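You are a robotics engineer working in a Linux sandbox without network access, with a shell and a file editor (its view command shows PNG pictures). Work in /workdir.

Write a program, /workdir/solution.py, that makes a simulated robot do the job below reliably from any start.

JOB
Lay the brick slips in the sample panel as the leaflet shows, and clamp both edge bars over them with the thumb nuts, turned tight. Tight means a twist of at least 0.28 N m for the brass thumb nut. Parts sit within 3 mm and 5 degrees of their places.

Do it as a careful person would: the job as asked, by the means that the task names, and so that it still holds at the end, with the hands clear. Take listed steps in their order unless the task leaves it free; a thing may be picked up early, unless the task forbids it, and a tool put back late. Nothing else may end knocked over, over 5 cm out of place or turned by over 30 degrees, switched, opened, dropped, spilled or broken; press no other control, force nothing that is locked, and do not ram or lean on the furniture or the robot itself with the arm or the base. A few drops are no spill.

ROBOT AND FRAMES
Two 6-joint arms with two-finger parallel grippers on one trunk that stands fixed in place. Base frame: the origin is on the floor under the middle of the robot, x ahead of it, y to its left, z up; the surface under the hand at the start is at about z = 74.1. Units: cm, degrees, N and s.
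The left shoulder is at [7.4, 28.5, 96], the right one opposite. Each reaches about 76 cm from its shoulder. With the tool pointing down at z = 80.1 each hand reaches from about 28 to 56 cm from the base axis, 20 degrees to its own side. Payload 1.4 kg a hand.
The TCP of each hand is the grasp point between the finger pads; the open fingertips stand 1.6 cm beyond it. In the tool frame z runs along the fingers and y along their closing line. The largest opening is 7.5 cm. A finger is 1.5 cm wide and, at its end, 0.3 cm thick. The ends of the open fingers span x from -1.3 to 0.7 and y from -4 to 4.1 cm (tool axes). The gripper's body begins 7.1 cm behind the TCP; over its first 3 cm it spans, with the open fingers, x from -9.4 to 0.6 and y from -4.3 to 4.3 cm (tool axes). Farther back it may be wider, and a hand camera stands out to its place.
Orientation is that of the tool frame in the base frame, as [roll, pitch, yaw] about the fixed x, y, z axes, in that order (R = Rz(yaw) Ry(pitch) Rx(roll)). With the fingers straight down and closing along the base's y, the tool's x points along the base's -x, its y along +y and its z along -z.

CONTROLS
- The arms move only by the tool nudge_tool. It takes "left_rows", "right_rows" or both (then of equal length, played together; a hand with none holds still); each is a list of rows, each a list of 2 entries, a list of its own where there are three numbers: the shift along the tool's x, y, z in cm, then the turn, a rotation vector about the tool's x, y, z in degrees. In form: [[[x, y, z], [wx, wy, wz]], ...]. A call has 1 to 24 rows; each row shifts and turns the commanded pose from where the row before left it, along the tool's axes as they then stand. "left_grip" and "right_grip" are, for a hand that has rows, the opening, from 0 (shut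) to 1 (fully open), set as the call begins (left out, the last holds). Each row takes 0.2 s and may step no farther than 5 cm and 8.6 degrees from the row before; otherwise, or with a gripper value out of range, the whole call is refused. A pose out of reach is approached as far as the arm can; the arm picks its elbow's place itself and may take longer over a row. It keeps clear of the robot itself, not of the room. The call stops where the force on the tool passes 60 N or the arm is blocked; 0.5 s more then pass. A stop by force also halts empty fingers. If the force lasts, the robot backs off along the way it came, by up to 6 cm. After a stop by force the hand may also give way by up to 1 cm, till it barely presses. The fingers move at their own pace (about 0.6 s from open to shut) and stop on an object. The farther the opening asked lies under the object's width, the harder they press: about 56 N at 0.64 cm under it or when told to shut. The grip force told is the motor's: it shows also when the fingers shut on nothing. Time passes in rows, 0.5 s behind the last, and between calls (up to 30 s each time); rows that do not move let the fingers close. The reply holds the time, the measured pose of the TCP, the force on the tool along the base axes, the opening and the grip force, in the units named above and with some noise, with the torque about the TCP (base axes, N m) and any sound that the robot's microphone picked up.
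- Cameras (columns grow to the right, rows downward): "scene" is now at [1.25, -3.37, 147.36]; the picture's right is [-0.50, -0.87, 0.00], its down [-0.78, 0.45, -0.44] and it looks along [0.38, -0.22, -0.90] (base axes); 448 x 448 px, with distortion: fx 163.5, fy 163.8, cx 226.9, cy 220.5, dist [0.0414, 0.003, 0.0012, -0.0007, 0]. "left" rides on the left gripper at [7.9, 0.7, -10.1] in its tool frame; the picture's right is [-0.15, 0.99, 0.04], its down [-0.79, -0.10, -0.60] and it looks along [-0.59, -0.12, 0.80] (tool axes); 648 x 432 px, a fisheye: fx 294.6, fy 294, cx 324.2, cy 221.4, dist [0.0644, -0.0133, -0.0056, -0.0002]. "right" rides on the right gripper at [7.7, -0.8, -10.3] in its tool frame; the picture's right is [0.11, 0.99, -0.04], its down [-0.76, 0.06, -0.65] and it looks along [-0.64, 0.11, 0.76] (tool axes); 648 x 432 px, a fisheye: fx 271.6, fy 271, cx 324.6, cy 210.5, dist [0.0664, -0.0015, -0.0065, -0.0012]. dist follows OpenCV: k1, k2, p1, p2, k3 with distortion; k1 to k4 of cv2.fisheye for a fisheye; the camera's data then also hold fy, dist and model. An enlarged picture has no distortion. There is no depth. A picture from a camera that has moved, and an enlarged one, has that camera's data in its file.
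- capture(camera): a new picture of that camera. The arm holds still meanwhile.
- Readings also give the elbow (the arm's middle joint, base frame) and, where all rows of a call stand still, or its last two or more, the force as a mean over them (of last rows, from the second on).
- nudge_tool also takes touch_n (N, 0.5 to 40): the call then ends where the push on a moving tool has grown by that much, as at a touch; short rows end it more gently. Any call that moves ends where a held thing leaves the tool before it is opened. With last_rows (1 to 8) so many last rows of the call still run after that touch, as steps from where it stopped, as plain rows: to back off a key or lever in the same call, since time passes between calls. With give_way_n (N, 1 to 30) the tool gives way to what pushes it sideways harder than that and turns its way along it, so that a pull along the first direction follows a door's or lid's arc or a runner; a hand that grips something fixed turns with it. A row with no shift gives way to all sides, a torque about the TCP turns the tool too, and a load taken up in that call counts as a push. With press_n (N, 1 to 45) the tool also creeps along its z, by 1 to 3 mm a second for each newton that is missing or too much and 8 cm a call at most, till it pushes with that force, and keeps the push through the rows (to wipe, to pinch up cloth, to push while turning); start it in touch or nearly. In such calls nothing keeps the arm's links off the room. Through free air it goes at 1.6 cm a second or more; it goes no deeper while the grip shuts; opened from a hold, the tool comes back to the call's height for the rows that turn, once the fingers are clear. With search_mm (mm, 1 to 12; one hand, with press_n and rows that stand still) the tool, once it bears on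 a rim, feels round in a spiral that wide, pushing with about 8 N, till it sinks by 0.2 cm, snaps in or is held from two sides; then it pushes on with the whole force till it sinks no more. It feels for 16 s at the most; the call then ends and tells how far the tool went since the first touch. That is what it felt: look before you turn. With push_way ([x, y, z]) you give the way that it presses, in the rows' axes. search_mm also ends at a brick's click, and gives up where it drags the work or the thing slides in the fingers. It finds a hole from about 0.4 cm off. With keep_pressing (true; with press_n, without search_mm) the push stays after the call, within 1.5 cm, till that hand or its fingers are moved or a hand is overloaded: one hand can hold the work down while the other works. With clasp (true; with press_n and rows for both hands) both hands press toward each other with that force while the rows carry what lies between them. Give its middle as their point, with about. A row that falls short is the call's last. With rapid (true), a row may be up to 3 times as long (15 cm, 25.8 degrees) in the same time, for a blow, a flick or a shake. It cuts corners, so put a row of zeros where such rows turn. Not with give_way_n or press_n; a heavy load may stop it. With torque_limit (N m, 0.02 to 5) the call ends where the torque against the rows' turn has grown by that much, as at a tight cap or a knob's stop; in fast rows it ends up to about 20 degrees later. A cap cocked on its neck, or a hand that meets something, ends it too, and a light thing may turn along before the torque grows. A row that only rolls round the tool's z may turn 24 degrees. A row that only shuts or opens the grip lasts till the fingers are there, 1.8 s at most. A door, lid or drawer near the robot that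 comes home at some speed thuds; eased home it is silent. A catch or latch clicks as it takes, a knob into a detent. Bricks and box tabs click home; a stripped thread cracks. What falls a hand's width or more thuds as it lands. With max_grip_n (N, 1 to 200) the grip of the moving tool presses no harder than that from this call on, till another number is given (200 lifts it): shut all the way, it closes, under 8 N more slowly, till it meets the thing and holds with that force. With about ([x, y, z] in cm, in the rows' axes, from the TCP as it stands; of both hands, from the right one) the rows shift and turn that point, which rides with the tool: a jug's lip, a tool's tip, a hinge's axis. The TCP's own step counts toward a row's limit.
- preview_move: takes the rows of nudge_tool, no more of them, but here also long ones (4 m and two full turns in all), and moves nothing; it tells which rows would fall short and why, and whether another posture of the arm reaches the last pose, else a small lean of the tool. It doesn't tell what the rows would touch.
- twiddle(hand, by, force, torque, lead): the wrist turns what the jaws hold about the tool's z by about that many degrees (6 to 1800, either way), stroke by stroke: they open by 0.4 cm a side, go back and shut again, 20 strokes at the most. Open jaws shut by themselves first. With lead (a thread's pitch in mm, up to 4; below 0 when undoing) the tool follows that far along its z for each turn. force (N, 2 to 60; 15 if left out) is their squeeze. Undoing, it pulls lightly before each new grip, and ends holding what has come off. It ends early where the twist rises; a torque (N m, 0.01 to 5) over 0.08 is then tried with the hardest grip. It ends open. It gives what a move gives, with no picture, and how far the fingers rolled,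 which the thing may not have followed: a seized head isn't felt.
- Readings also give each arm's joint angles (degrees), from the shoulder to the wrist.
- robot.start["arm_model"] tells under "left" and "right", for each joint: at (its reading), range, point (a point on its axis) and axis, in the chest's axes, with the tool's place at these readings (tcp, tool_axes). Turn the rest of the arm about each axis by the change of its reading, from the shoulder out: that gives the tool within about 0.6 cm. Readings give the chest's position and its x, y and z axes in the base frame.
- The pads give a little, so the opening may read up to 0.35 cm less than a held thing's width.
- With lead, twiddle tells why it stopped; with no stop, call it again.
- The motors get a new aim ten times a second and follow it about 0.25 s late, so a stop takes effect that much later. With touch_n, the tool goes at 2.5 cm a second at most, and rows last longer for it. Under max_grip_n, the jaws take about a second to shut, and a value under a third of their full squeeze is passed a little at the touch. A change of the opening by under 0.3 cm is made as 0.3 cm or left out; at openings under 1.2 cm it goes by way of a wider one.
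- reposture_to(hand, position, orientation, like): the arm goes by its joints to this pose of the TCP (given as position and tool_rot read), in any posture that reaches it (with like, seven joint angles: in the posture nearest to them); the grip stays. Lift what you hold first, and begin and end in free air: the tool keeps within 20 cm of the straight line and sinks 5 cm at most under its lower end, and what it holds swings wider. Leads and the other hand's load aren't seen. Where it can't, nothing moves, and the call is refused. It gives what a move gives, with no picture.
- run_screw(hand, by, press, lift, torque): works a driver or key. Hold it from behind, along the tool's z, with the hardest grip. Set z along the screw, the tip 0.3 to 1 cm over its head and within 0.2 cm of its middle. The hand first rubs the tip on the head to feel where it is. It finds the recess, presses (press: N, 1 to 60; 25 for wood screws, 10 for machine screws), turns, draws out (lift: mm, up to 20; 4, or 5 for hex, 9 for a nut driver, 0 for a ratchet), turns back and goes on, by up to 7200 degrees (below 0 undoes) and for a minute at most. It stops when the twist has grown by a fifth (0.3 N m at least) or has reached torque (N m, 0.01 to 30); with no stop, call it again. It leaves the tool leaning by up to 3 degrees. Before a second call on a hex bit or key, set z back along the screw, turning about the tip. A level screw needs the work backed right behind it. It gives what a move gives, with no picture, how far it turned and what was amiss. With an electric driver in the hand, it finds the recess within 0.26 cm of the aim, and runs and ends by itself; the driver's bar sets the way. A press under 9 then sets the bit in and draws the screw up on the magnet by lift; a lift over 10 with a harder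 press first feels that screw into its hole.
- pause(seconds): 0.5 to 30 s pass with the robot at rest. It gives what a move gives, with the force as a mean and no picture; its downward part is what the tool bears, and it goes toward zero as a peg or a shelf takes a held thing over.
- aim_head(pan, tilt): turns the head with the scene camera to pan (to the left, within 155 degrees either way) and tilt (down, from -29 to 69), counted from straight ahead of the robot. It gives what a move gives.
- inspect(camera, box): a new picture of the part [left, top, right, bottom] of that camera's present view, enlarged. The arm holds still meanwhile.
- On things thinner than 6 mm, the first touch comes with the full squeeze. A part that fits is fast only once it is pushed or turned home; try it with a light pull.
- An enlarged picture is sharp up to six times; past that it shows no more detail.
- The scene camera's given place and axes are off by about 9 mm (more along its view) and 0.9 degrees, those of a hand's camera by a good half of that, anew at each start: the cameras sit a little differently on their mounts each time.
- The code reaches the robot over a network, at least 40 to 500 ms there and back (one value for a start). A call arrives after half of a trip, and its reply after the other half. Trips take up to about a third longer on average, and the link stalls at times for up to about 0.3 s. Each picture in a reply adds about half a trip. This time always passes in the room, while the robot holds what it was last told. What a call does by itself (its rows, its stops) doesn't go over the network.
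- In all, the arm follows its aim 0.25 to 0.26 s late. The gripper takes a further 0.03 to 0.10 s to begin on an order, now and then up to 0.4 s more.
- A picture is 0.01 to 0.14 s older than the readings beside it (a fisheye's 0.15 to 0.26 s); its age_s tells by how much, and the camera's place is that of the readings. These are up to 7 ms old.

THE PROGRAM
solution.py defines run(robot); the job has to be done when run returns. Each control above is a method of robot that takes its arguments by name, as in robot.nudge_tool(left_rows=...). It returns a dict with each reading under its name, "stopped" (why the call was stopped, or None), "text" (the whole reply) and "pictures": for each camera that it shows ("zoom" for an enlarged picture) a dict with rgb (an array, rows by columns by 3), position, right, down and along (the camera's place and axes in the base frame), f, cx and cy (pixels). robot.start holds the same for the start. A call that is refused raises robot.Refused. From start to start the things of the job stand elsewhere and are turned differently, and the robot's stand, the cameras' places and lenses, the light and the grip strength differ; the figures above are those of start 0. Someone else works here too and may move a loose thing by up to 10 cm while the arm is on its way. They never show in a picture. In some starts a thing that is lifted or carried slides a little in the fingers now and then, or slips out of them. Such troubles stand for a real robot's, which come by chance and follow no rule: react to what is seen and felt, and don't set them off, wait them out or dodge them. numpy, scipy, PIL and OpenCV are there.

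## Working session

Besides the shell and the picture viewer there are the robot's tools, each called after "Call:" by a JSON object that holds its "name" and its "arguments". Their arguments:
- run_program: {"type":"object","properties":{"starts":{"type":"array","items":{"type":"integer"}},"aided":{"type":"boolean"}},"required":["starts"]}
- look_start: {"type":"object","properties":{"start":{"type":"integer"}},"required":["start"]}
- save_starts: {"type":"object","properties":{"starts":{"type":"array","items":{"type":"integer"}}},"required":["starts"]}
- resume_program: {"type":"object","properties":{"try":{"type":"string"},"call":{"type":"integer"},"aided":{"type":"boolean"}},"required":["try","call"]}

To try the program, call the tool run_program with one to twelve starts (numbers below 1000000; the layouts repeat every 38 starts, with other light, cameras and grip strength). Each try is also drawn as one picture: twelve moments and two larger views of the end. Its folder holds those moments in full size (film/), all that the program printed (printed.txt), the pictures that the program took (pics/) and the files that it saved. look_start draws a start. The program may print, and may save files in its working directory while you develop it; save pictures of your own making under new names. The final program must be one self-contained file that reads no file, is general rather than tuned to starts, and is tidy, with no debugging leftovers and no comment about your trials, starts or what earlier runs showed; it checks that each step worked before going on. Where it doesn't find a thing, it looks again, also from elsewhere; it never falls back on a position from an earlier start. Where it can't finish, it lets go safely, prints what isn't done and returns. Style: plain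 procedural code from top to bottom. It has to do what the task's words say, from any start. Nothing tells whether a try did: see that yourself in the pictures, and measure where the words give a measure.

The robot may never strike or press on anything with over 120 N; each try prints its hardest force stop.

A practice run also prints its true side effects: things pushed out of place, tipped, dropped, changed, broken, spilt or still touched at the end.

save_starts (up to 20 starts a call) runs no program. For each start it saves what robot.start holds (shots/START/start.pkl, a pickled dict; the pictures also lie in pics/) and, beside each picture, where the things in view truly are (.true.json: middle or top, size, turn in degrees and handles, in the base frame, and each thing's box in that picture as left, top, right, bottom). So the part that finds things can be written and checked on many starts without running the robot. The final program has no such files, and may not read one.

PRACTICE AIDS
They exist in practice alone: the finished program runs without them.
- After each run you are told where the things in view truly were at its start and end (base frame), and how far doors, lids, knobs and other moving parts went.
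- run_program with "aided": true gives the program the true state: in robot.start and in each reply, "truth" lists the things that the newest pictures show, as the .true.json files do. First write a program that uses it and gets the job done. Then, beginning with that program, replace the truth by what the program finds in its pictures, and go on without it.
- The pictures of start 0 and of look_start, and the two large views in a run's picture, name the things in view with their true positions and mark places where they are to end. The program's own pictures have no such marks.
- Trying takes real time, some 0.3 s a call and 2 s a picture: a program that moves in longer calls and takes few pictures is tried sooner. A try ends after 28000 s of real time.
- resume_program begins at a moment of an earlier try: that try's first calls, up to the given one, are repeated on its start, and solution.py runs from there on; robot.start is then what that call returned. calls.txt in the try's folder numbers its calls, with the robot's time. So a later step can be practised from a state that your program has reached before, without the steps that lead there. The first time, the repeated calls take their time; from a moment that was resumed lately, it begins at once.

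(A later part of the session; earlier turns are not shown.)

```bash
cd /workdir && cat src/a_geom.py src/b_vision.py
```

```text
"""Lays the brick slips in the sample panel and clamps the edge bars with the thumb nuts.

The head camera finds the panel and the parts. Each arm is then calibrated on the panel with its
own camera, which also guides every grip and every placing and checks the result.
Units are cm and degrees; a pose is a 4 x 4 matrix. A part's own frame lies in the middle of its
underside, with x along its length.
"""
from contextlib import suppress

import cv2
import numpy as np
from scipy.optimize import least_squares
from scipy.spatial.transform import Rotation

# The kit at scale 1. Its true scale is measured.
SIZE = {"yellow slip": (19.4, 5.7, 1.5), "red slip": (19.4, 5.7, 1.5), "half slip": (9.2, 5.7, 1.5),
        "edge bar": (20.0, 3.8, 1.0), "thumb nut": (2.6, 2.6, 1.5),
        "panel": (45.2, 20.8, 1.86), "rail": (2.32, 20.8, 2.6)}
RAIL_X, STUD_X, POCKET_RIM, POCKET_PLAY = 21.46, 21.2, 1.6, 0.14
# A nut's knurled head stands on a collar: the collar's radius and height, and the height of the head's middle.
COLLAR_RADIUS, COLLAR_HEIGHT, NUT_HEAD = 0.78, 0.5, 1.0
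# The leaflet's steps in their order: part, place on the panel, turn.
SEATS = ([("yellow slip", (x, 0, 1.1), 0) for x in (-10.2, 10.2)]
         + [("red slip", (0, y, 1.1), 0) for y in (-6.7, 6.7)]
         + [("half slip", (x, y, 1.1), 0) for x in (-15.3, 15.3) for y in (-6.7, 6.7)]
         + [("edge bar", (x, 0, 2.6), 90) for x in (-STUD_X, STUD_X)]
         + [("thumb nut", (x, 0, 3.6), 0) for x in (-STUD_X, STUD_X)])
KINDS = list(dict.fromkeys(kind for kind, _, _ in SEATS))

# The robot.
ROUGH_TABLE_HEIGHT = 74.1  # only a first guess: the head camera measures it
SIDE = {"left": 1, "right": -1}
JOINT_RANGE = np.array([[-148, 173], [-37, 118], [2, 175], [-88, 88], [2, 178], [-118, 118]])
WRIST_TO_TCP = np.array([4.4, 0, 16.63])
FINGERTIP = np.array([0, 0, 1.6])
FULL_OPENING = 7.5
BASE_PLAY = 0.14
PAD_GIVE = 0.04
JOINT_DRAG = np.array([0.18, 0.52, 0.1, 0.23, 0.21, 0.33])
JOINT_GIVE = np.degrees(1 / np.array([80, 80, 80, 10, 10, 10]))  # degrees for each N m
DOWN = np.diag([-1.0, 1.0, -1.0, 1.0])

# What is known of the room and of each arm; run() fills both.
world = {}
arms = {}


class Trouble(Exception):
    """A step did not work."""


# ---------------------------------------------------------------- geometry

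def pose(place=(0, 0, 0), turn=(0, 0, 0)):
    """Poses from places and rotation vectors."""
    place, turn = np.broadcast_arrays(np.asarray(place, float), np.asarray(turn, float))
    T = np.zeros(place.shape[:-1] + (4, 4))
    T[..., :3, :3] = Rotation.from_rotvec(np.radians(turn.reshape(-1, 3))).as_matrix().reshape(place.shape + (3,))
    T[..., :3, 3] = place
    T[..., 3, 3] = 1
    return T


def xyz(x=0, y=0, z=0):
    return np.stack(np.broadcast_arrays(x, y, z), -1).astype(float)


def inv(T):
    return np.linalg.inv(T)


def length(v):
    return np.linalg.norm(v, axis=-1)


def apply(T, points):
    """Points carried by one pose, or by each of many."""
    return np.asarray(points, float) @ np.swapaxes(T[..., :3, :3], -1, -2) + (T[..., None, :3, 3] if T.ndim > 2 else T[:3, 3])


def turn_of(T):
    return Rotation.from_matrix(T[..., :3, :3].reshape(-1, 3, 3)).as_rotvec(degrees=True).reshape(T.shape[:-2] + (3,))


def slant(T):
    return np.degrees(np.arccos(np.minimum(np.abs(T[..., 2, 2]), 1)))


def gap(A, B):
    """The shift and the turn that lead from A to B, along the outer axes."""
    return np.concatenate([B[..., :3, 3] - A[..., :3, 3], turn_of(B @ inv(A))], -1)


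def is_within(miss, across, height, turn):
    return length(miss[:2]) < across and abs(miss[2]) < height and length(miss[3:]) < turn


def stepped(T, step):
    """T after a shift and a turn as gap() gives them."""
    return pose(T[..., :3, 3] + step[..., :3], step[..., 3:]) @ pose(-T[..., :3, 3]) @ T


def raised(T, by):
    return pose(xyz(z=by)) @ T


def size_of(kind):
    return np.array(SIZE[kind]) * world["scale"]


def corners(kind, margin=0.0):
    """The corners of a part's box: four below, then four on top."""
    x, y, z = size_of(kind) * [0.5, 0.5, 1] + [margin, margin, 0]
    return np.array([(a * x, b * y, c * z) for c in (0, 1) for a, b in ((-1, -1), (1, -1), (1, 1), (-1, 1))])


def stance(tip):
    """A nut that rests tipped over by this angle, with the middle of its head over the origin."""
    radius, _, height = np.multiply(SIZE["thumb nut"], (0.5, 0.5, 1))
    profile = np.array([(COLLAR_RADIUS, 0, 0), (radius, 0, COLLAR_HEIGHT), (radius, 0, height)]) * world["scale"]
    T = pose(turn=(0, tip, 0)) @ pose((0, 0, -NUT_HEAD * world["scale"]))
    return raised(T, -apply(T, profile)[:, 2].min())


def tipping(T):
    """How far a part is tipped over, to the nearest quarter turn."""
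    return 90 * round(np.degrees(np.arccos(np.clip(T[2, 2], -1, 1))) / 90)


def ground_under(T):
    """The level pose on which a part rests in its stance."""
    head, ahead = xyz(z=NUT_HEAD * world["scale"]), T[:3, :3] @ stance(tipping(T))[0, :3]
    return pose(apply(T, head) - apply(stance(tipping(T)), head), xyz(z=np.degrees(np.arctan2(ahead[1], ahead[0]))))


def seat_pose(seat):
    """A seat in the panel's frame."""
    _, place, turn = SEATS[seat]
    return pose(np.array(place) * world["scale"], (0, 0, turn))


def open_seats(kind):
    return [seat for seat in range(len(SEATS)) if SEATS[seat][0] == kind and seat not in world["seated"]]


def loose_parts(kind):
    return [part for part in world["parts"] if part["kind"] == kind]


def is_missing(kind):
    return len(loose_parts(kind)) < len(open_seats(kind))


def forget(part):
    world["parts"] = [other for other in world["parts"] if other is not part]


def table_height():
    return world["table height"]


# ---------------------------------------------------------------- the arm's kinematics

def shoulder(hand):
    return np.array([6.0, 30.0 * SIDE[hand], 96.0])


def link_poses(hand, joints):
    """The poses of the six joints and, last, of the tool."""
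    side = SIDE[hand]
    links = ((shoulder(hand), (0, 0, -side)), ((2, 0, 0), (0, 1, 0)), ((0, 0, 26.4), (0, 1, 0)),
             ((-6, 0, 24.5), (0, 1, 0)), ((0, 0, 7.4), (-side, 0, 0)), ((0, 0, 0), (0, 0, -side)))
    angles = joints - [0, 0, 0, 0, 90, 0]
    chain = [np.eye(4)]
    for i, (offset, axis) in enumerate(links):
        chain.append(chain[-1] @ pose(offset, angles[..., i, None] * axis))
    return chain[1:] + [chain[-1] @ pose(WRIST_TO_TCP)]


def joints_for(hand, T):
    """Joint angles for tool poses, and how much stretch the arm has to spare there."""
    side, R = SIDE[hand], T[..., :3, :3]
    wrist = T[..., :3, 3] - R @ WRIST_TO_TCP - shoulder(hand)
    swing = np.arctan2(wrist[..., 1], wrist[..., 0])
    cos, sin = np.cos(swing), np.sin(swing)
    across = R[..., 1, :] * cos[..., None] - R[..., 0, :] * sin[..., None]
    pitch = np.arctan2(R[..., 0, 2] * cos + R[..., 1, 2] * sin, R[..., 2, 2]) % (2 * np.pi)
    out, up = length(wrist[..., :2]) - 2 - 7.4 * np.sin(pitch), wrist[..., 2] - 7.4 * np.cos(pitch)
    span, upper, fore = np.hypot(out, up), 26.4, np.hypot(24.5, 6)
    bend = np.arccos(np.clip((span ** 2 - upper ** 2 - fore ** 2) / (2 * upper * fore), -1, 1))
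    lean = np.arctan2(out, up) - np.arctan2(fore * np.sin(bend), upper + fore * np.cos(bend))
    elbow = bend + np.arctan2(6, 24.5)
    angles = [-side * swing, lean, elbow, pitch - lean - elbow,
              np.pi / 2 + side * np.arcsin(np.clip(across[..., 2], -1, 1)),
              -side * np.arctan2(across[..., 0], across[..., 1])]
    return np.degrees(np.stack(angles, -1)), upper + fore - span


# An arm's errors: six joint zeros, the sag of three joints, the place and tilt of its foot, and
# the place and tilt of its hand. This is how large each may be.
ERROR_SPREAD = np.array([2, 1.3, 1.3, 2.5, 2.5, 2.5, 0.6, 0.6, 1, 2, 2, 2, 0.6, 0.8, 0.4, 0.3, 0.4, 0.6, 0.6])


def joint_errors(errors, joints):
    upper, fore, wrist = np.moveaxis(np.radians(np.cumsum(joints[..., 1:4], -1)), -1, 0)
    levers = np.stack([26.4 * np.sin(upper), 24.5 * np.sin(fore) - 6 * np.cos(fore), 12 * np.sin(wrist)], -1)
    total = errors[:6] + np.zeros_like(joints)
    total[..., 1:4] += errors[6:9] * np.cumsum(levers[..., ::-1], -1)[..., ::-1] / 30
    return total


def end_errors(hand, errors):
    foot = pose(shoulder(hand) + errors[9:12], xyz(*errors[12:14])) @ pose(-shoulder(hand))
    return foot, pose(errors[14:17], xyz(*errors[17:19]))


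def true_pose(hand, errors, joints):
    """Where the fingers are when the joints read so."""
    foot, tool = end_errors(hand, errors)
    return foot @ link_poses(hand, joints + joint_errors(errors, joints))[-1] @ tool


def readings_for(hand, T):
    """What the joints have to read for the fingers to be at T, and the stretch to spare."""
    errors = arms[hand]["errors"]
    foot, tool = end_errors(hand, errors)
    joints, spare = joints_for(hand, inv(foot) @ T @ inv(tool))
    return joints - joint_errors(errors, joints - joint_errors(errors, joints)), spare


# ---------------------------------------------------------------- pictures

# How the picture is expected to change across an edge, outward, in the channels of channels().
ANY, DARKER, SHADED, LIGHTER, COLDER = (0, 0, 0), (-1, 0, 0), (-1, 0.5, 0), (1, 0, 0), (0, -1, -0.5)


def channels(rgb):
    """Log brightness, red against blue, and red against green."""
    log = np.log(cv2.GaussianBlur(rgb.astype(np.float32), (0, 0), 0.7) + 30)
    return np.dstack([log @ np.float32([0.3, 0.55, 0.15]), log[..., 0] - log[..., 2], 1.5 * (log[..., 0] - log[..., 1])])


def prepared(picture):
    """A picture with its camera's stated pose, its channels and a mask of the usable pixels."""
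    camera = pose(picture["position"])
    camera[:3, :3] = Rotation.from_matrix(np.transpose([picture["right"], picture["down"], picture["along"]])).as_matrix()
    return dict(picture, camera=camera, channels=channels(picture["rgb"]), usable=np.ones(picture["rgb"].shape[:2], np.uint8))


def project(picture, points):
    """The pixels at which points of the room are seen."""
    x, y, z = np.moveaxis(apply(inv(picture["camera"]), points), -1, 0)
    if picture.get("model") == "fisheye":
        radius = np.hypot(x, y) + 1e-9
        angle = np.minimum(np.arctan2(radius, z), 1.45)
        gain = angle * np.polyval([*picture["dist"][3::-1], 1], angle ** 2) / radius
    else:
        gain = 1 / np.maximum(z, 1e-3)
    return np.stack([picture["cx"] + picture["f"] * gain * x, picture["cy"] + picture.get("fy", picture["f"]) * gain * y], -1)


def sample(image, pixels):
    """An image's values at a two-dimensional array of pixels; zero outside."""
    return cv2.remap(image, pixels.astype(np.float32), None, cv2.INTER_LINEAR)


def blot(picture, points, margin):
    """Takes what a convex body hides out of the usable pixels."""
    hull = cv2.convexHull(np.int32(np.round(np.clip(project(picture, points), -3000, 3000))))
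    cv2.fillConvexPoly(picture["usable"], hull, 0)
    cv2.polylines(picture["usable"], [hull], True, 0, 2 * margin + 1)


# ---------------------------------------------------------------- edge models
# A model is an array with a row for each edge point: its place, the edge's direction, the outward
# direction, the change expected across it, and the group (0 or 1) that it is scored in.

def line(start, end, outward, change, group, spacing=0.6):
    start, end = np.array(start, float), np.array(end, float)
    count = max(1, round(length(end - start) / spacing))
    share = (np.arange(count)[:, None] + 0.5) / count
    rest = np.r_[(end - start) / length(end - start), outward, change, group]
    return np.c_[start + share * (end - start), np.tile(rest, (count, 1))]


def circle(middle, radius, outward, change, group, count):
    angle = np.arange(count) * 2 * np.pi / count
    spoke = xyz(np.cos(angle), np.sin(angle))
    return np.c_[middle + radius * spoke, xyz(-np.sin(angle), np.cos(angle)), outward * spoke,
                 np.tile(np.r_[change, group], (count, 1))]


def box_edges(kind, eye, outline=ANY, with_foot=False):
    """The top edges of a box. A side that faces the eye shows in shade, and may show its foot."""
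    box, rows = corners(kind), []
    for i in range(4):
        start, end, spacing = box[4 + i], box[4 + (i + 1) % 4], 0.35 if i % 2 else 0.6
        outward = np.cross(end - start, (0, 0, 1)) / length(end - start)
        facing = (eye - start) @ outward / abs(eye[2] - start[2])
        rows.append(line(start, end, outward, SHADED if facing > 0.07 else outline, i % 2, spacing))
        if with_foot and facing > 0.18:
            along, rounding = (end - start) / length(end - start), 0.035 * (xyz(z=1) - outward)
            rows += [line(box[i] + rounding, box[(i + 1) % 4] + rounding, outward, ANY, i % 2, 2 * spacing),
                     line(box[i], start, -along, ANY, 1 - i % 2, 0.15 / min(facing, 0.7)),
                     line(box[(i + 1) % 4], end, along, ANY, 1 - i % 2, 0.15 / min(facing, 0.7))]
    return np.vstack(rows)


def nut_edges(eye, hole=DARKER):
    """A nut from any side: the outline of its knurled head, and its hole and collar as far as they show."""
    radius, _, height = size_of("thumb nut") * [0.5, 0.5, 1]
    collar, neck = COLLAR_RADIUS * world["scale"], COLLAR_HEIGHT * world["scale"]
    toward, slope = xyz(*eye[:2]) / length(eye[:2]), eye[2] / length(eye)

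    def arc(z, size, near, group, count):
        ring = circle((0, 0, z), size, 1, ANY, group, count)
        return ring[(ring[:, 6:9] @ toward > 0) == near]

    def flanks(low, high, size, group):
        outs = [way * np.cross(toward, (0, 0, 1)) for way in (-1, 1)]
        return [line(size * out + (0, 0, low), size * out + (0, 0, high), out, ANY, group, 0.3) for out in outs]

    rows = [arc(height, 0.93 * radius, eye[2] < height, 0, 28), arc(neck, 0.95 * radius, eye[2] > neck, 0, 20),
            *flanks(neck, 0.9 * height, 0.97 * radius, 0)]
    if abs(slope) > 0.2:
        rows.append(circle((0, 0, height * (slope > 0)), 0.3 * radius, -1, hole, slope > 0, 14))
    if slope < 0.2:
        rows += [arc(0, collar, True, 1, 20), *flanks(0, neck, collar, 1)]
    if slope < 0:
        rows.append(arc(neck, collar, True, 1, 20))
    return np.vstack(rows)


def part_edges(kind, eye, loose):
    if kind == "thumb nut":
        return nut_edges(eye)
    rows, scale = [box_edges(kind, eye, ANY, loose)], world["scale"]
    if kind == "edge bar":
        rows += [circle(xyz(x, 0, 0.95) * scale, radius * scale, -1, ANY, 1, 10)
                 for x, radius in ((-7, 0.39), (0, 0.49), (7, 0.39))]
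    return np.vstack(rows)


def carried(edges, T):
    turned = [edges[:, i:i + 3] @ T[:3, :3].T for i in (3, 6)]
    return np.c_[apply(T, edges[:, :3]), turned[0], turned[1], edges[:, 9:]]


def in_sight(points, eye, low, high):
    """Which points a box between two corners does not hide from the eye."""
    low, high = (np.array([low, high])[:, None] - eye) / (points - eye + 1e-9)
    enter, leave = np.minimum(low, high).max(1), np.maximum(low, high).min(1)
    return (enter > leave) | (enter > 1) | (leave < 0)


def unhidden(edges, eye, solids):
    """The edge points that none of the solids, given as (kind, pose), hides from the eye."""
    for kind, T in solids:
        box = corners(kind, 0.12)
        edges = edges[in_sight(apply(inv(T), edges[:, :3]), apply(inv(T), eye), box[0], box[6] + (0, 0, 0.1))]
    return edges


def panel_solids():
    """The rails and the parts that are in place, in the panel's frame."""
    rails = [("rail", pose((way * RAIL_X * world["scale"], 0, 0))) for way in (-1, 1)]
    return rails + [(SEATS[seat][0], T) for seat, T in world["seated"].items()]


def panel_edges(eye):
    """The edges of the panel as far as it is built."""
    scale, rows = world["scale"], []
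    for seat, (kind, place, _) in enumerate(SEATS[:8]):
        rim = corners(kind, POCKET_PLAY * scale)[:4] + xyz(*place[:2], POCKET_RIM) * scale
        for i in range(4):
            start, end = rim[i], rim[(i + 1) % 4]
            inward = np.cross((0, 0, 1), end - start) / length(end - start)
            if seat not in world["seated"] and (eye - start) @ inward > -0.8 * (eye[2] - start[2]):
                rows.append(line(start, end, inward, DARKER, i % 2, 0.7 if i % 2 else 1.2))
    border = box_edges("panel", eye)
    rows.append(border[border[:, 12] == 0][::2])
    solids = panel_solids()
    rows = [unhidden(np.vstack(rows), eye, solids)]
    for i, (kind, T) in enumerate(solids):
        if kind != "thumb nut":
            edges = carried(box_edges(kind, apply(inv(T), eye), COLDER if kind == "rail" else ANY), T)
            edges[:, 12] = np.abs(edges[:, 4]) > 0.7
            rows.append(unhidden(edges[::2] if kind == "rail" else edges, eye, solids[:i] + solids[i + 1:]))
    return np.vstack(rows)


def finger_edges(_eye):
    """The outline of the open fingers, in the tool's frame."""
    outer = [(0.7, 3.95, 0.98), (0.7, 4.11, 0.04), (0.7, 4.3, -1), (0.7, 4.6, -2.05), (0.7, 5.03, -3.09), (0.7, 5.48, -4.14)]
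    inner = [(-0.88, 3.75, 0.8), (-1.9, 3.75, -0.4), (-2.51, 3.75, -1.4), (-3.08, 3.75, -2.4), (-3.82, 3.75, -3.4)]
    tip = [(0.33, 4.0, 1.62), (0.33, 4.08, 1.62)]
    rows = []
    for mirror in ((1, -1, 1), (1, 1, 1)):
        for points, outward, spacing in ((outer, (0, 1, 0), 0.3), (inner, (0, -1, 0), 0.4), (tip, (0, 0, 1), 0.02)):
            points = np.multiply(points, mirror)
            rows += [line(a, b, np.multiply(outward, mirror), LIGHTER, mirror[1] > 0, spacing) for a, b in zip(points, points[1:])]
    return np.vstack(rows)


# ---------------------------------------------------------------- fitting a model to a picture

def edge_pixels(picture, T, edges, pivot):
    """Each edge point's pixel, its outward normal there, and how far along that normal it goes
    for each cm and degree that the model moves about the pivot."""
    pixels = project(picture, apply(T, edges[:, :3]))
    rate = np.stack([(project(picture, apply(T, edges[:, :3] + 1e-3 * axis)) - pixels) / 1e-3 for axis in np.eye(3)], -1)
    along = np.einsum("nij,nj->ni", rate, edges[:, 3:6])
    normal = along[:, ::-1] * [1, -1] / (length(along)[:, None] + 1e-9)
    normal *= np.sign(np.einsum("ni,nij,nj->n", normal, rate, edges[:, 6:9]))[:, None]
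    shift = np.einsum("ni,nij->nj", normal, rate)
    return pixels, normal, np.c_[shift, np.radians(np.cross(edges[:, :3] - pivot, shift))]


def edges_near(picture, pixels, normal, change, reach, tint):
    """Offsets and strengths of the strongest image edges along each normal, and where the
    search line is in view."""
    steps = np.arange(-reach - 2, reach + 3)
    track = pixels[:, None] + steps[:, None] * normal[:, None]
    beside = normal[:, None, ::-1] * [1.5, -1.5]
    profile = sum(sample(picture["channels"], track + i * beside) for i in (-1, 0, 1))
    slope = (profile[:, 2:] - profile[:, :-2]) / 6
    agreement = (slope * change[:, None]).sum(2)
    size = np.where(change[:, :1] != 0, np.maximum(agreement, 0), length(slope) * np.where(agreement >= 0, 1, 0.2))
    usable = (sample(picture["usable"], track - beside) & sample(picture["usable"], track + beside)) > 0
    usable = usable[:, :-4] & usable[:, 4:]
    before, here, after = size[:, :-2], size[:, 1:-1], size[:, 2:]
    peak = (here > before) & (here >= after) & usable
    strength = peak * here ** 2 / (here ** 2 + 0.012 ** 2) * (0.6 + 0.4 * here / (here + 0.05))
    if tint is not None:
        strength *= 0.1 + 0.9 / (1 + (length(profile[:, :-4, 1:] / 3 - tint) / 0.2) ** 6)
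    offset = np.where(peak, steps[2:-2] + 0.5 * (before - after) / np.minimum(before - 2 * here + after, -1e-9), 1e3)
    best = np.argsort(-strength, 1)[:, :6]
    return np.take_along_axis(offset, best, 1), np.take_along_axis(strength, best, 1), usable


def search_step(rate, offset, strength, so_far, width):
    """A narrowing random search for the move that lays the most model points on image edges."""
    random = np.random.default_rng(0)
    moves, step, spread = np.zeros((1, 6)), 1.2 * width, length(rate)
    grid = np.arange(-64, 65, dtype=np.float32)
    while step * np.median(spread) > 1:
        moves = np.r_[moves, moves[random.integers(len(moves), size=1000)] + step * random.normal(size=(1000, 6))]
        slack = np.maximum(0.6 * step * spread, 2.4)[:, None, None]
        worth = (strength[:, None] * np.maximum(0, 1 - np.abs(grid[:, None] - offset[:, None]) / slack)).max(2)
        cell = np.clip(moves @ rate.T + 64.5, 0, 128).astype(int) + len(grid) * np.arange(len(rate))
        score = worth.ravel()[cell].mean(1) - 0.002 * ((moves + so_far) ** 2).sum(1)
        moves, step = moves[np.argsort(-score)[:30]], 0.55 * step
    return moves[0]


def fit(picture, guess, model, spread, pivot=(0, 0, 0), tint=None):
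    """Lays an edge model on a picture. model(eye) gives its edges, and spread how far the guess
    may be off along and about its own axes; tint is the colour to be found inside the edges. Gives
    the pose and a score from 0 to 1: the share of the edges in view that were found, in the worse
    of the two groups."""
    pivot, spread = np.array(pivot, float), np.array(spread, float)
    move, T, eye = np.zeros(6), guess, picture["camera"][:3, 3]
    for width, slacks in ((1, (4, 3)), (0.3, (3, 2, 1.5)), (0.08, (2, 1.5)), (0, (1.5, 1, 1)), (0, (1, 1))):
        edges = model(apply(inv(T), eye))
        edges = edges[in_sight(apply(T, edges[:, :3]), eye, *TRUNK_PLATE)]
        if len(edges) < 8:
            return guess, 0.0
        pixels, normal, rate = edge_pixels(picture, T, edges, pivot)
        rate = rate * spread
        reach = int(4 + width * min(56, 3 * np.percentile(length(rate), 90)))
        offset, strength, usable = edges_near(picture, pixels, normal, edges[:, 9:12], reach, tint)
        keep = usable.any(1)
        if keep.sum() < 8:
            return guess, 0.0
        rate, offset, strength = rate[keep], offset[keep], strength[keep]
        step, rows = search_step(rate, offset, strength, move, width), np.arange(len(rate))
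        for slack in slacks:
            miss = offset - (rate @ step)[:, None]
            nearest = (strength * np.exp(-0.5 * (miss / (slack + 0.5)) ** 2)).argmax(1)
            miss = miss[rows, nearest]
            weight = strength[rows, nearest] * np.exp(-0.5 * (miss / slack) ** 2)
            step = step + np.linalg.solve(rate.T @ (rate * weight[:, None]) + np.eye(6), rate.T @ (weight * miss) - move - step)
        move = move + step
        T = guess @ pose(pivot + (move * spread)[:3], (move * spread)[3:]) @ pose(-pivot)
    in_view, group = usable[keep, reach], edges[keep, 12]
    return T, min(weight[in_view & (group == i)].sum() / max((in_view & (group == i)).sum(), 6) for i in (0, 1))


def top_pixels(picture, kind, T):
    face = corners(kind)[6] * xyz(*np.meshgrid(np.linspace(-0.9, 0.9, 15), np.linspace(-0.8, 0.8, 7)), 1)
    return project(picture, apply(T, face))


def top_colour(picture, kind, T):
    """The median of the channels over a part's top."""
    pixels = top_pixels(picture, kind, T)
    seen = sample(picture["channels"], pixels)[sample(picture["usable"], pixels) > 0]
    return np.median(seen, 0) if len(seen) else np.zeros(3)


def fit_part(picture, kind, guess, spread, pivot=None, loose=True):
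    """A nut on its rim lets light through its hole. One that is upside down shows faint edges, but a very dark hole."""
    pivot = xyz(z=size_of(kind)[2]) if pivot is None else pivot
    if kind != "thumb nut":
        return fit(picture, guess, lambda eye: part_edges(kind, eye, loose), spread, pivot, top_colour(picture, kind, guess)[1:])
    if tipping(guess) == 0:
        return fit(picture, guess, nut_edges, (*spread[:3], 0.5, 0.5, 0), pivot)
    if tipping(guess) == 90:
        return fit(picture, guess, lambda eye: nut_edges(eye, ANY), (0.15, *spread[:2], 6, 0.5, 0), pivot)
    T, score = fit(picture, guess, nut_edges, (*spread[:2], 0.06, 0.5, 0.5, 0), pivot)
    rings = np.array([circle((0, 0, 0), radius, 1, ANY, 0, 12)[:, :3] for radius in (0.15, 0.56)])
    hole, collar = sample(picture["channels"], project(picture, apply(T, rings)))[..., 0].mean(1)
    return T, score + np.clip(collar - hole - 0.3, -0.3, 0.15)
```

```bash
cd /workdir && cat src/c_survey.py
```

```text
# ---------------------------------------------------------------- finding things

FAR_ABOVE = np.array([1, 0, 1e3])
MAP_BORDER = 80
CLUTTER_HEIGHT = 5.5
LOOKS = {"yellow slip": "yellow", "red slip": "red", "half slip": "red", "edge bar": "grey", "thumb nut": "brass"}
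# What a part must show at least: its weakest side, its fit, the share of it in view and the share in its colour.
SIGNS = {"yellow slip": (0.03, 0.35, 0.65, 0.9), "red slip": (0.03, 0.35, 0.65, 0.95), "half slip": (0.25, 0.5, 0.75, 0.9),
         "edge bar": (0.03, 0.58, 0.65, 0.7), "thumb nut": (0.03, 0.62, 0.9, 0.15)}


def plan_view(pictures):
    """Joins pictures taken from one place into one that looks straight down. At the height of
    the parts' tops it has two pixels to each cell of the map."""
    eye, cell, level = pictures[0]["camera"][:3, 3], MAP_CELL / 2, table_height() + 1.4
    points = xyz(*np.indices(2 * np.array(MAP_SHAPE))) * cell + (*MAP_CORNER, level)
    rgb, usable = np.zeros(points.shape, np.uint8), np.zeros(points.shape[:2], np.uint8)
    for picture in pictures:
        pixels = project(picture, points)
        seen = sample(cv2.erode(picture["usable"], disc(2), borderValue=0), pixels) > 0
        rgb[seen], usable[seen] = sample(picture["rgb"], pixels)[seen], 1
    cy, cx = (eye[:2] - MAP_CORNER) / cell
    view = prepared(dict(rgb=rgb, position=eye, right=(0, 1, 0), down=(1, 0, 0), along=(0, 0, -1),
                         f=(eye[2] - level) / cell, cx=cx, cy=cy))
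    view["usable"] = cv2.erode(usable, disc(3))
    blot(view, TRUNK, 5)
    return view


def edge_maps(view):
    """Maps of how clear an edge there is, for normals 15 degrees apart."""
    slope, maps = np.stack(np.gradient(view["channels"], axis=(0, 1)), -1), []
    for angle in np.radians(np.arange(0, 180, 15)):
        across, along = length(slope @ (np.cos(angle), np.sin(angle))), length(slope @ (np.sin(angle), -np.cos(angle)))
        clear = np.where(view["usable"], across ** 2 / (across ** 2 + 4 * along ** 2 + 0.02 ** 2), 0.2)
        maps.append(np.pad(cv2.GaussianBlur(np.float32(clear), (0, 0), 1.2)[::2, ::2], MAP_BORDER))
    return maps


def best_places(maps, edges, turns, where=True, least=0.0):
    """Tries a flat edge model all over the map. Gives the poses where it matches, the best first.
    Even the weakest of its four sides has to be clearer than least."""
    best, best_turn = np.zeros((2, *MAP_SHAPE))
    normals = np.degrees(np.arctan2(edges[:, 7], edges[:, 6]))
    sides = np.round(normals / 90).astype(int) % 4
    for turn in turns:
        clear = np.zeros((4, *MAP_SHAPE), np.float32)
        cells = np.round(apply(pose(turn=(0, 0, turn)), edges[:, :3]) / MAP_CELL).astype(int) + MAP_BORDER
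        for (x, y, _), normal, side in zip(cells, normals, sides):
            clear[side] += maps[round((normal + turn) / 15) % 12][x:x + MAP_SHAPE[0], y:y + MAP_SHAPE[1]]
        clear /= np.bincount(sides)[:, None, None]
        score = clear.mean(0) * (clear.min(0) > least) * where
        best, best_turn = np.maximum(best, score), np.where(score > best, turn, best_turn)
    peak = (best == cv2.dilate(best, disc(5))) & (best > 0)
    return pose(xyz(*map_points()[peak].T, table_height()), xyz(z=best_turn[peak]))[np.argsort(-best[peak])]


def head_view(robot):
    """The table as the head camera sees it, from a row of enlarged pictures."""
    lens, pictures = robot.start["pictures"]["scene"], []
    width = int(0.84 * lens["f"])
    top = int(lens["cy"] - 0.42 * width)
    for left in np.linspace(0, lens["rgb"].shape[1] - width, 4).astype(int).tolist():
        picture = prepared(robot.inspect(camera="scene", box=[left, top, left + width, top + width])["pictures"]["zoom"])
        pictures.append(dict(picture, camera=world["head error"] @ picture["camera"]))
    return plan_view(pictures)


def on_map(view, image):
    """What an image of the view shows at each cell of the table top."""
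    return sample(np.float32(image), project(view, xyz(*np.moveaxis(map_points(), -1, 0), table_height())))


def table_colour(view):
    bare = (on_map(view, view["usable"]) > 0.9) & world["table"] & (world["room"] > 2)
    if bare.sum() < 100:
        raise Trouble("the table is not in sight")
    return np.percentile(on_map(view, view["channels"])[bare], 40, axis=0)


def colours(view):
    """The view's channels against the grey of the panel, whatever the camera's colour cast."""
    return cv2.GaussianBlur(view["channels"], (0, 0), 1) - table_colour(view) + world["table tint"]


def has_colour(kind, colour):
    light, warm, red = np.moveaxis(colour, -1, 0)
    if LOOKS[kind] == "grey":
        return (light < 0) & (np.hypot(warm + 0.04, 1.5 * (red + 0.01)) < 0.1)
    if LOOKS[kind] == "red":
        return (red > 0.07) & (red > 0.62 * warm)
    return (warm > 0.06) & (red < 0.62 * warm)


def guess_panel(maps):
    return best_places(maps, panel_edges(FAR_ABOVE)[::3], np.arange(-180, 0, 2))[0]


def set_scale(scale):
    """A larger kit lies farther from the head camera."""
    world["panel"][:3, 3] = world["head"] + (world["panel"][:3, 3] - world["head"]) * scale / world["scale"]
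    world.update({"scale": scale, "table height": world["panel"][2, 3]})


def find_panel(robot):
    """Finds the panel. That it lies level gives the error of the head camera's axes, and the
    table's rough height gives a rough scale."""
    view = head_view(robot)
    maps, eye, fits = edge_maps(view), view["camera"][:3, 3], []
    for world["scale"] in np.arange(0.88, 1.16, 0.03):
        fits.append((*fit(view, guess_panel(maps), panel_edges, (0.7, 0.7, 1.5, 0.7, 0.7, 1)), world["scale"]))
    panel, score, world["scale"] = max(fits, key=lambda found: found[1])
    if score < 0.4:
        raise Trouble("the panel is not in sight")
    world["table tint"] = table_colour(view) - top_colour(view, "panel", panel)
    error = pose(eye, np.degrees(np.cross(panel[:3, 2], (0, 0, 1)))) @ pose(-eye)
    world.update({"panel": error @ panel, "head": eye, "head error": error})
    set_scale(world["scale"] * (eye[2] - table_height()) / (eye[2] - world["panel"][2, 3]))


def find_leaflets(view):
    """The standing leaflets, each as the four corners of its foot and the two of its ridge."""
    colour, tint = on_map(view, colours(view)), world["table tint"][1:]
    paper = (length(colour[..., 1:] - 0.17 * tint) < 0.36 * length(tint)) & (colour[..., 0] > -0.25)
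    paper &= (on_map(view, view["usable"]) > 0.9) & ~map_patch(apply(world["panel"], corners("panel", 1.2)))
    leaflets = []
    for outline in cv2.findContours(cv2.morphologyEx(np.uint8(paper), cv2.MORPH_OPEN, np.ones((3, 3))), cv2.RETR_EXTERNAL, cv2.CHAIN_APPROX_SIMPLE)[0]:
        hull = MAP_CORNER + MAP_CELL * cv2.approxPolyDP(cv2.convexHull(outline), 2.5, True)[:, 0, ::-1]
        if cv2.contourArea(outline) * MAP_CELL ** 2 > 80 and hull[:, 0].min() > 35:
            sides = np.roll(hull, -1, 0) - hull
            front = np.argmax(sides[:, 1] - 2 * np.abs(sides[:, 0]) - 3 * (hull[:, 0] + sides[:, 0] / 2))
            along = xyz(*sides[front]) / length(sides[front])
            back = np.cross(along, (0, 0, 1)) * np.clip(length(sides[front]), 38, 50)
            profile = np.array([0 * back, 0.46 * back, 0.23 * back + xyz(z=0.63 * length(back))])
            leaflets.append(xyz(*hull[front], table_height()) + np.r_[profile, profile + xyz(*sides[front])])
    return leaflets


def share(view, mask, kind, T):
    """How much of a part's top lies on the mask."""
    return sample(np.float32(mask), top_pixels(view, kind, T)).mean()


def footprint(kind, T, margin=0.0):
    return map_patch(apply(T, corners(kind, margin)))


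def candidates(view, lenience):
    """What has the outline and the colour of a part, as (score, kind, pose), the best first."""
    maps, colour, found = edge_maps(view), colours(view), []
    near = length(map_points() - world["panel"][:2, 3]) < 70
    for kind in filter(is_missing, KINDS):
        least_clear, least_score, least_seen, least_coloured = SIGNS[kind]
        coloured, edges = has_colour(kind, colour) & (view["usable"] > 0), part_edges(kind, FAR_ABOVE, False)
        where = near & (cv2.blur(np.float32(coloured), (13, 13))[::2, ::2] > 0.7 * least_coloured)
        for guess in best_places(maps, edges, np.arange(0, 1 if kind == "thumb nut" else 180, 3), where, least_clear)[:16]:
            T, score = fit(view, guess, lambda _: edges, (0.4, 0.4, 0.5, 0, 0, 2 * (kind != "thumb nut")))
            seen = share(view, view["usable"], kind, T)
            if score + lenience > least_score and seen > least_seen and share(view, coloured, kind, T) > least_coloured * seen:
                found.append((score + 0.3 * seen, kind, T))
    return sorted(found, key=lambda candidate: -candidate[0])


def overlap(part, others, margin=0.0):
    """The share of a part's footprint that lies on others of its colour, given as (kind, pose)."""
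    cells = footprint(part["kind"], part["pose"])
    alike = [footprint(kind, T, margin) for kind, T in others if LOOKS[kind] == LOOKS[part["kind"]]]
    return (cells & np.any(alike, 0)).sum() / max(cells.sum(), 1)


def is_seated(part):
    return overlap(part, [(SEATS[seat][0], world["panel"] @ T) for seat, T in world["seated"].items()], 0.6) > 0.8


def add_part(part):
    """Notes a loose part, if one of its kind is missing and it isn't one that is known already."""
    loose = [(other["kind"], other["pose"]) for other in world["parts"]]
    if is_missing(part["kind"]) and not is_seated(part) and overlap(part, loose) < 0.3:
        world["parts"].append(part)


def covered(view, bodies, margin):
    """The pixels of a view that bodies, given as (kind, pose), cover."""
    rest = dict(view, usable=np.ones_like(view["usable"]))
    for kind, T in bodies:
        blot(rest, apply(T, corners(kind)), margin)
    return rest["usable"] == 0


def note_backdrop(view):
    """Keeps the colours of the table without the loose parts, and of the panel as it is now."""
    backdrop, panel = world.setdefault("backdrop", colours(view)), covered(view, [("panel", world["panel"])], 15)
    backdrop[panel] = colours(view)[panel]
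    backdrop[covered(view, [(part["kind"], part["pose"]) for part in world["parts"]], 4)] = world["table tint"]


def stray_nuts(view):
    """The patches of brass that are not in the backdrop, as candidates: a nut may have tipped or dropped."""
    colour, backdrop = colours(view), world["backdrop"]
    change = length(colour - np.clip(colour, cv2.erode(backdrop, disc(2)), cv2.dilate(backdrop, disc(2))))
    seated = covered(view, [(kind, world["panel"] @ T) for kind, T in panel_solids() if kind == "thumb nut"], 3)
    new = np.float32((change > 0.08) & has_colour("thumb nut", colour) & ~seated & view["usable"])
    _, _, sizes, middles = cv2.connectedComponentsWithStats(np.uint8(cv2.blur(new, (7, 7)) > 0.4))
    found = [(min(area / 5, 5 / area), "thumb nut", pose(xyz(*MAP_CORNER + middle[::-1] * MAP_CELL / 2, table_height())))
             for area, middle in zip(sizes[:, -1] * MAP_CELL ** 2 / 4, middles) if 1 < area < 20]
    return sorted(found, key=lambda candidate: -candidate[0])


def support_under(kind, T):
    """How high the panel holds a part that lies there."""
    return np.percentile(panel_heights()[footprint(kind, T, -0.6)], [20, 80]).mean()


def note_drop(kind, T):
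    """Notes a part under the pose where it left the fingers. The next survey checks that."""
    level, support = ground_under(T), support_under(kind, T)
    add_part({"kind": kind, "pose": raised(level, table_height() + support - level[2, 3]), "perched": support > 0})


def note_parts(view, found):
    """Notes the candidates of a view as loose parts. One that lies on the panel is nearer the camera by its height."""
    for _, kind, T in found:
        support, ray = support_under(kind, T), apply(T, xyz(z=size_of(kind)[2])) - view["camera"][:3, 3]
        add_part({"kind": kind, "pose": pose(ray / ray[2] * (table_height() + support - T[2, 3])) @ T, "perched": support > 0})


def map_table(view):
    """Maps the bare table, and as clutter the leaflets and whatever else is not of the kit."""
    colour, tint = colours(view), world["table tint"][1:]
    smooth = length(np.concatenate(np.gradient(colour, axis=(0, 1)), -1)) < 0.02
    seen = on_map(view, view["usable"]) > 0.9
    bare = seen & (on_map(view, smooth & (colour[..., 1:] @ tint > 0.5 * tint @ tint)) > 0.9)
    panel = footprint("panel", world["panel"], 4)
    kit = np.any([footprint(part["kind"], part["pose"], 2.6) for part in world["parts"]] + [panel], 0)
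    _, labels = cv2.connectedComponents(cv2.morphologyEx(np.uint8(bare | panel), cv2.MORPH_OPEN, disc(3)))
    top = np.uint8(map_patch(map_points()[labels == map_value(labels, world["panel"][:3, 3])]))
    things = cv2.morphologyEx(np.uint8(seen & ~bare & ~kit) & cv2.erode(top, disc(5 / MAP_CELL)), cv2.MORPH_OPEN, disc(2))
    world["table"], world["clutter"] = (bare | kit) & (cv2.erode(top, disc(2)) > 0), CLUTTER_HEIGHT * things
    for leaflet in world["leaflets"]:
        rise = leaflet[2] - leaflet[0]
        height = rise[2] * (1 - np.abs((map_points() - leaflet[2, :2]) @ rise[:2]) / (rise[:2] @ rise[:2]))
        world["clutter"] = np.maximum(world["clutter"], map_patch(leaflet) * height)


def survey(robot):
    """Brings all that is known of the table up to date from the head camera. What is hidden from
    it, or still shows its colour, stays where it was."""
    view = head_view(robot)
    guesses = (world["panel"], guess_panel(edge_maps(view)))
    panel, score = max((fit(view, guess, panel_edges, (0.5, 0.5, 0, 0, 0, 1)) for guess in guesses), key=lambda found: found[1])
    if score > 0.3 and not is_within(gap(world["panel"], panel), 0.3, 1, 0.6):
        world["panel"] = panel
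    world["leaflets"] = find_leaflets(view)
    for leaflet in world["leaflets"]:
        blot(view, leaflet, 3)
    colour = colours(view)
    possible = {kind: has_colour(kind, colour) | (view["usable"] == 0) for kind in KINDS}

    def presence(kind, T):
        return share(view, possible[kind], kind, T) / SIGNS[kind][3]

    world["seated"] = {seat: T for seat, T in world["seated"].items() if presence(SEATS[seat][0], world["panel"] @ T) > 0.25}
    known, world["parts"] = world["parts"], []
    note_parts(view, candidates(view, 0))
    for part in known:
        if presence(part["kind"], part["pose"]) > 0.8:
            add_part(part)
    if world["gauged"] and not world["nuts' turn"]:
        note_backdrop(view)
        world["nuts' turn"] = not any(map(open_seats, KINDS[:-1]))
    if world["nuts' turn"]:
        note_parts(view, stray_nuts(view))
    map_table(view)
```

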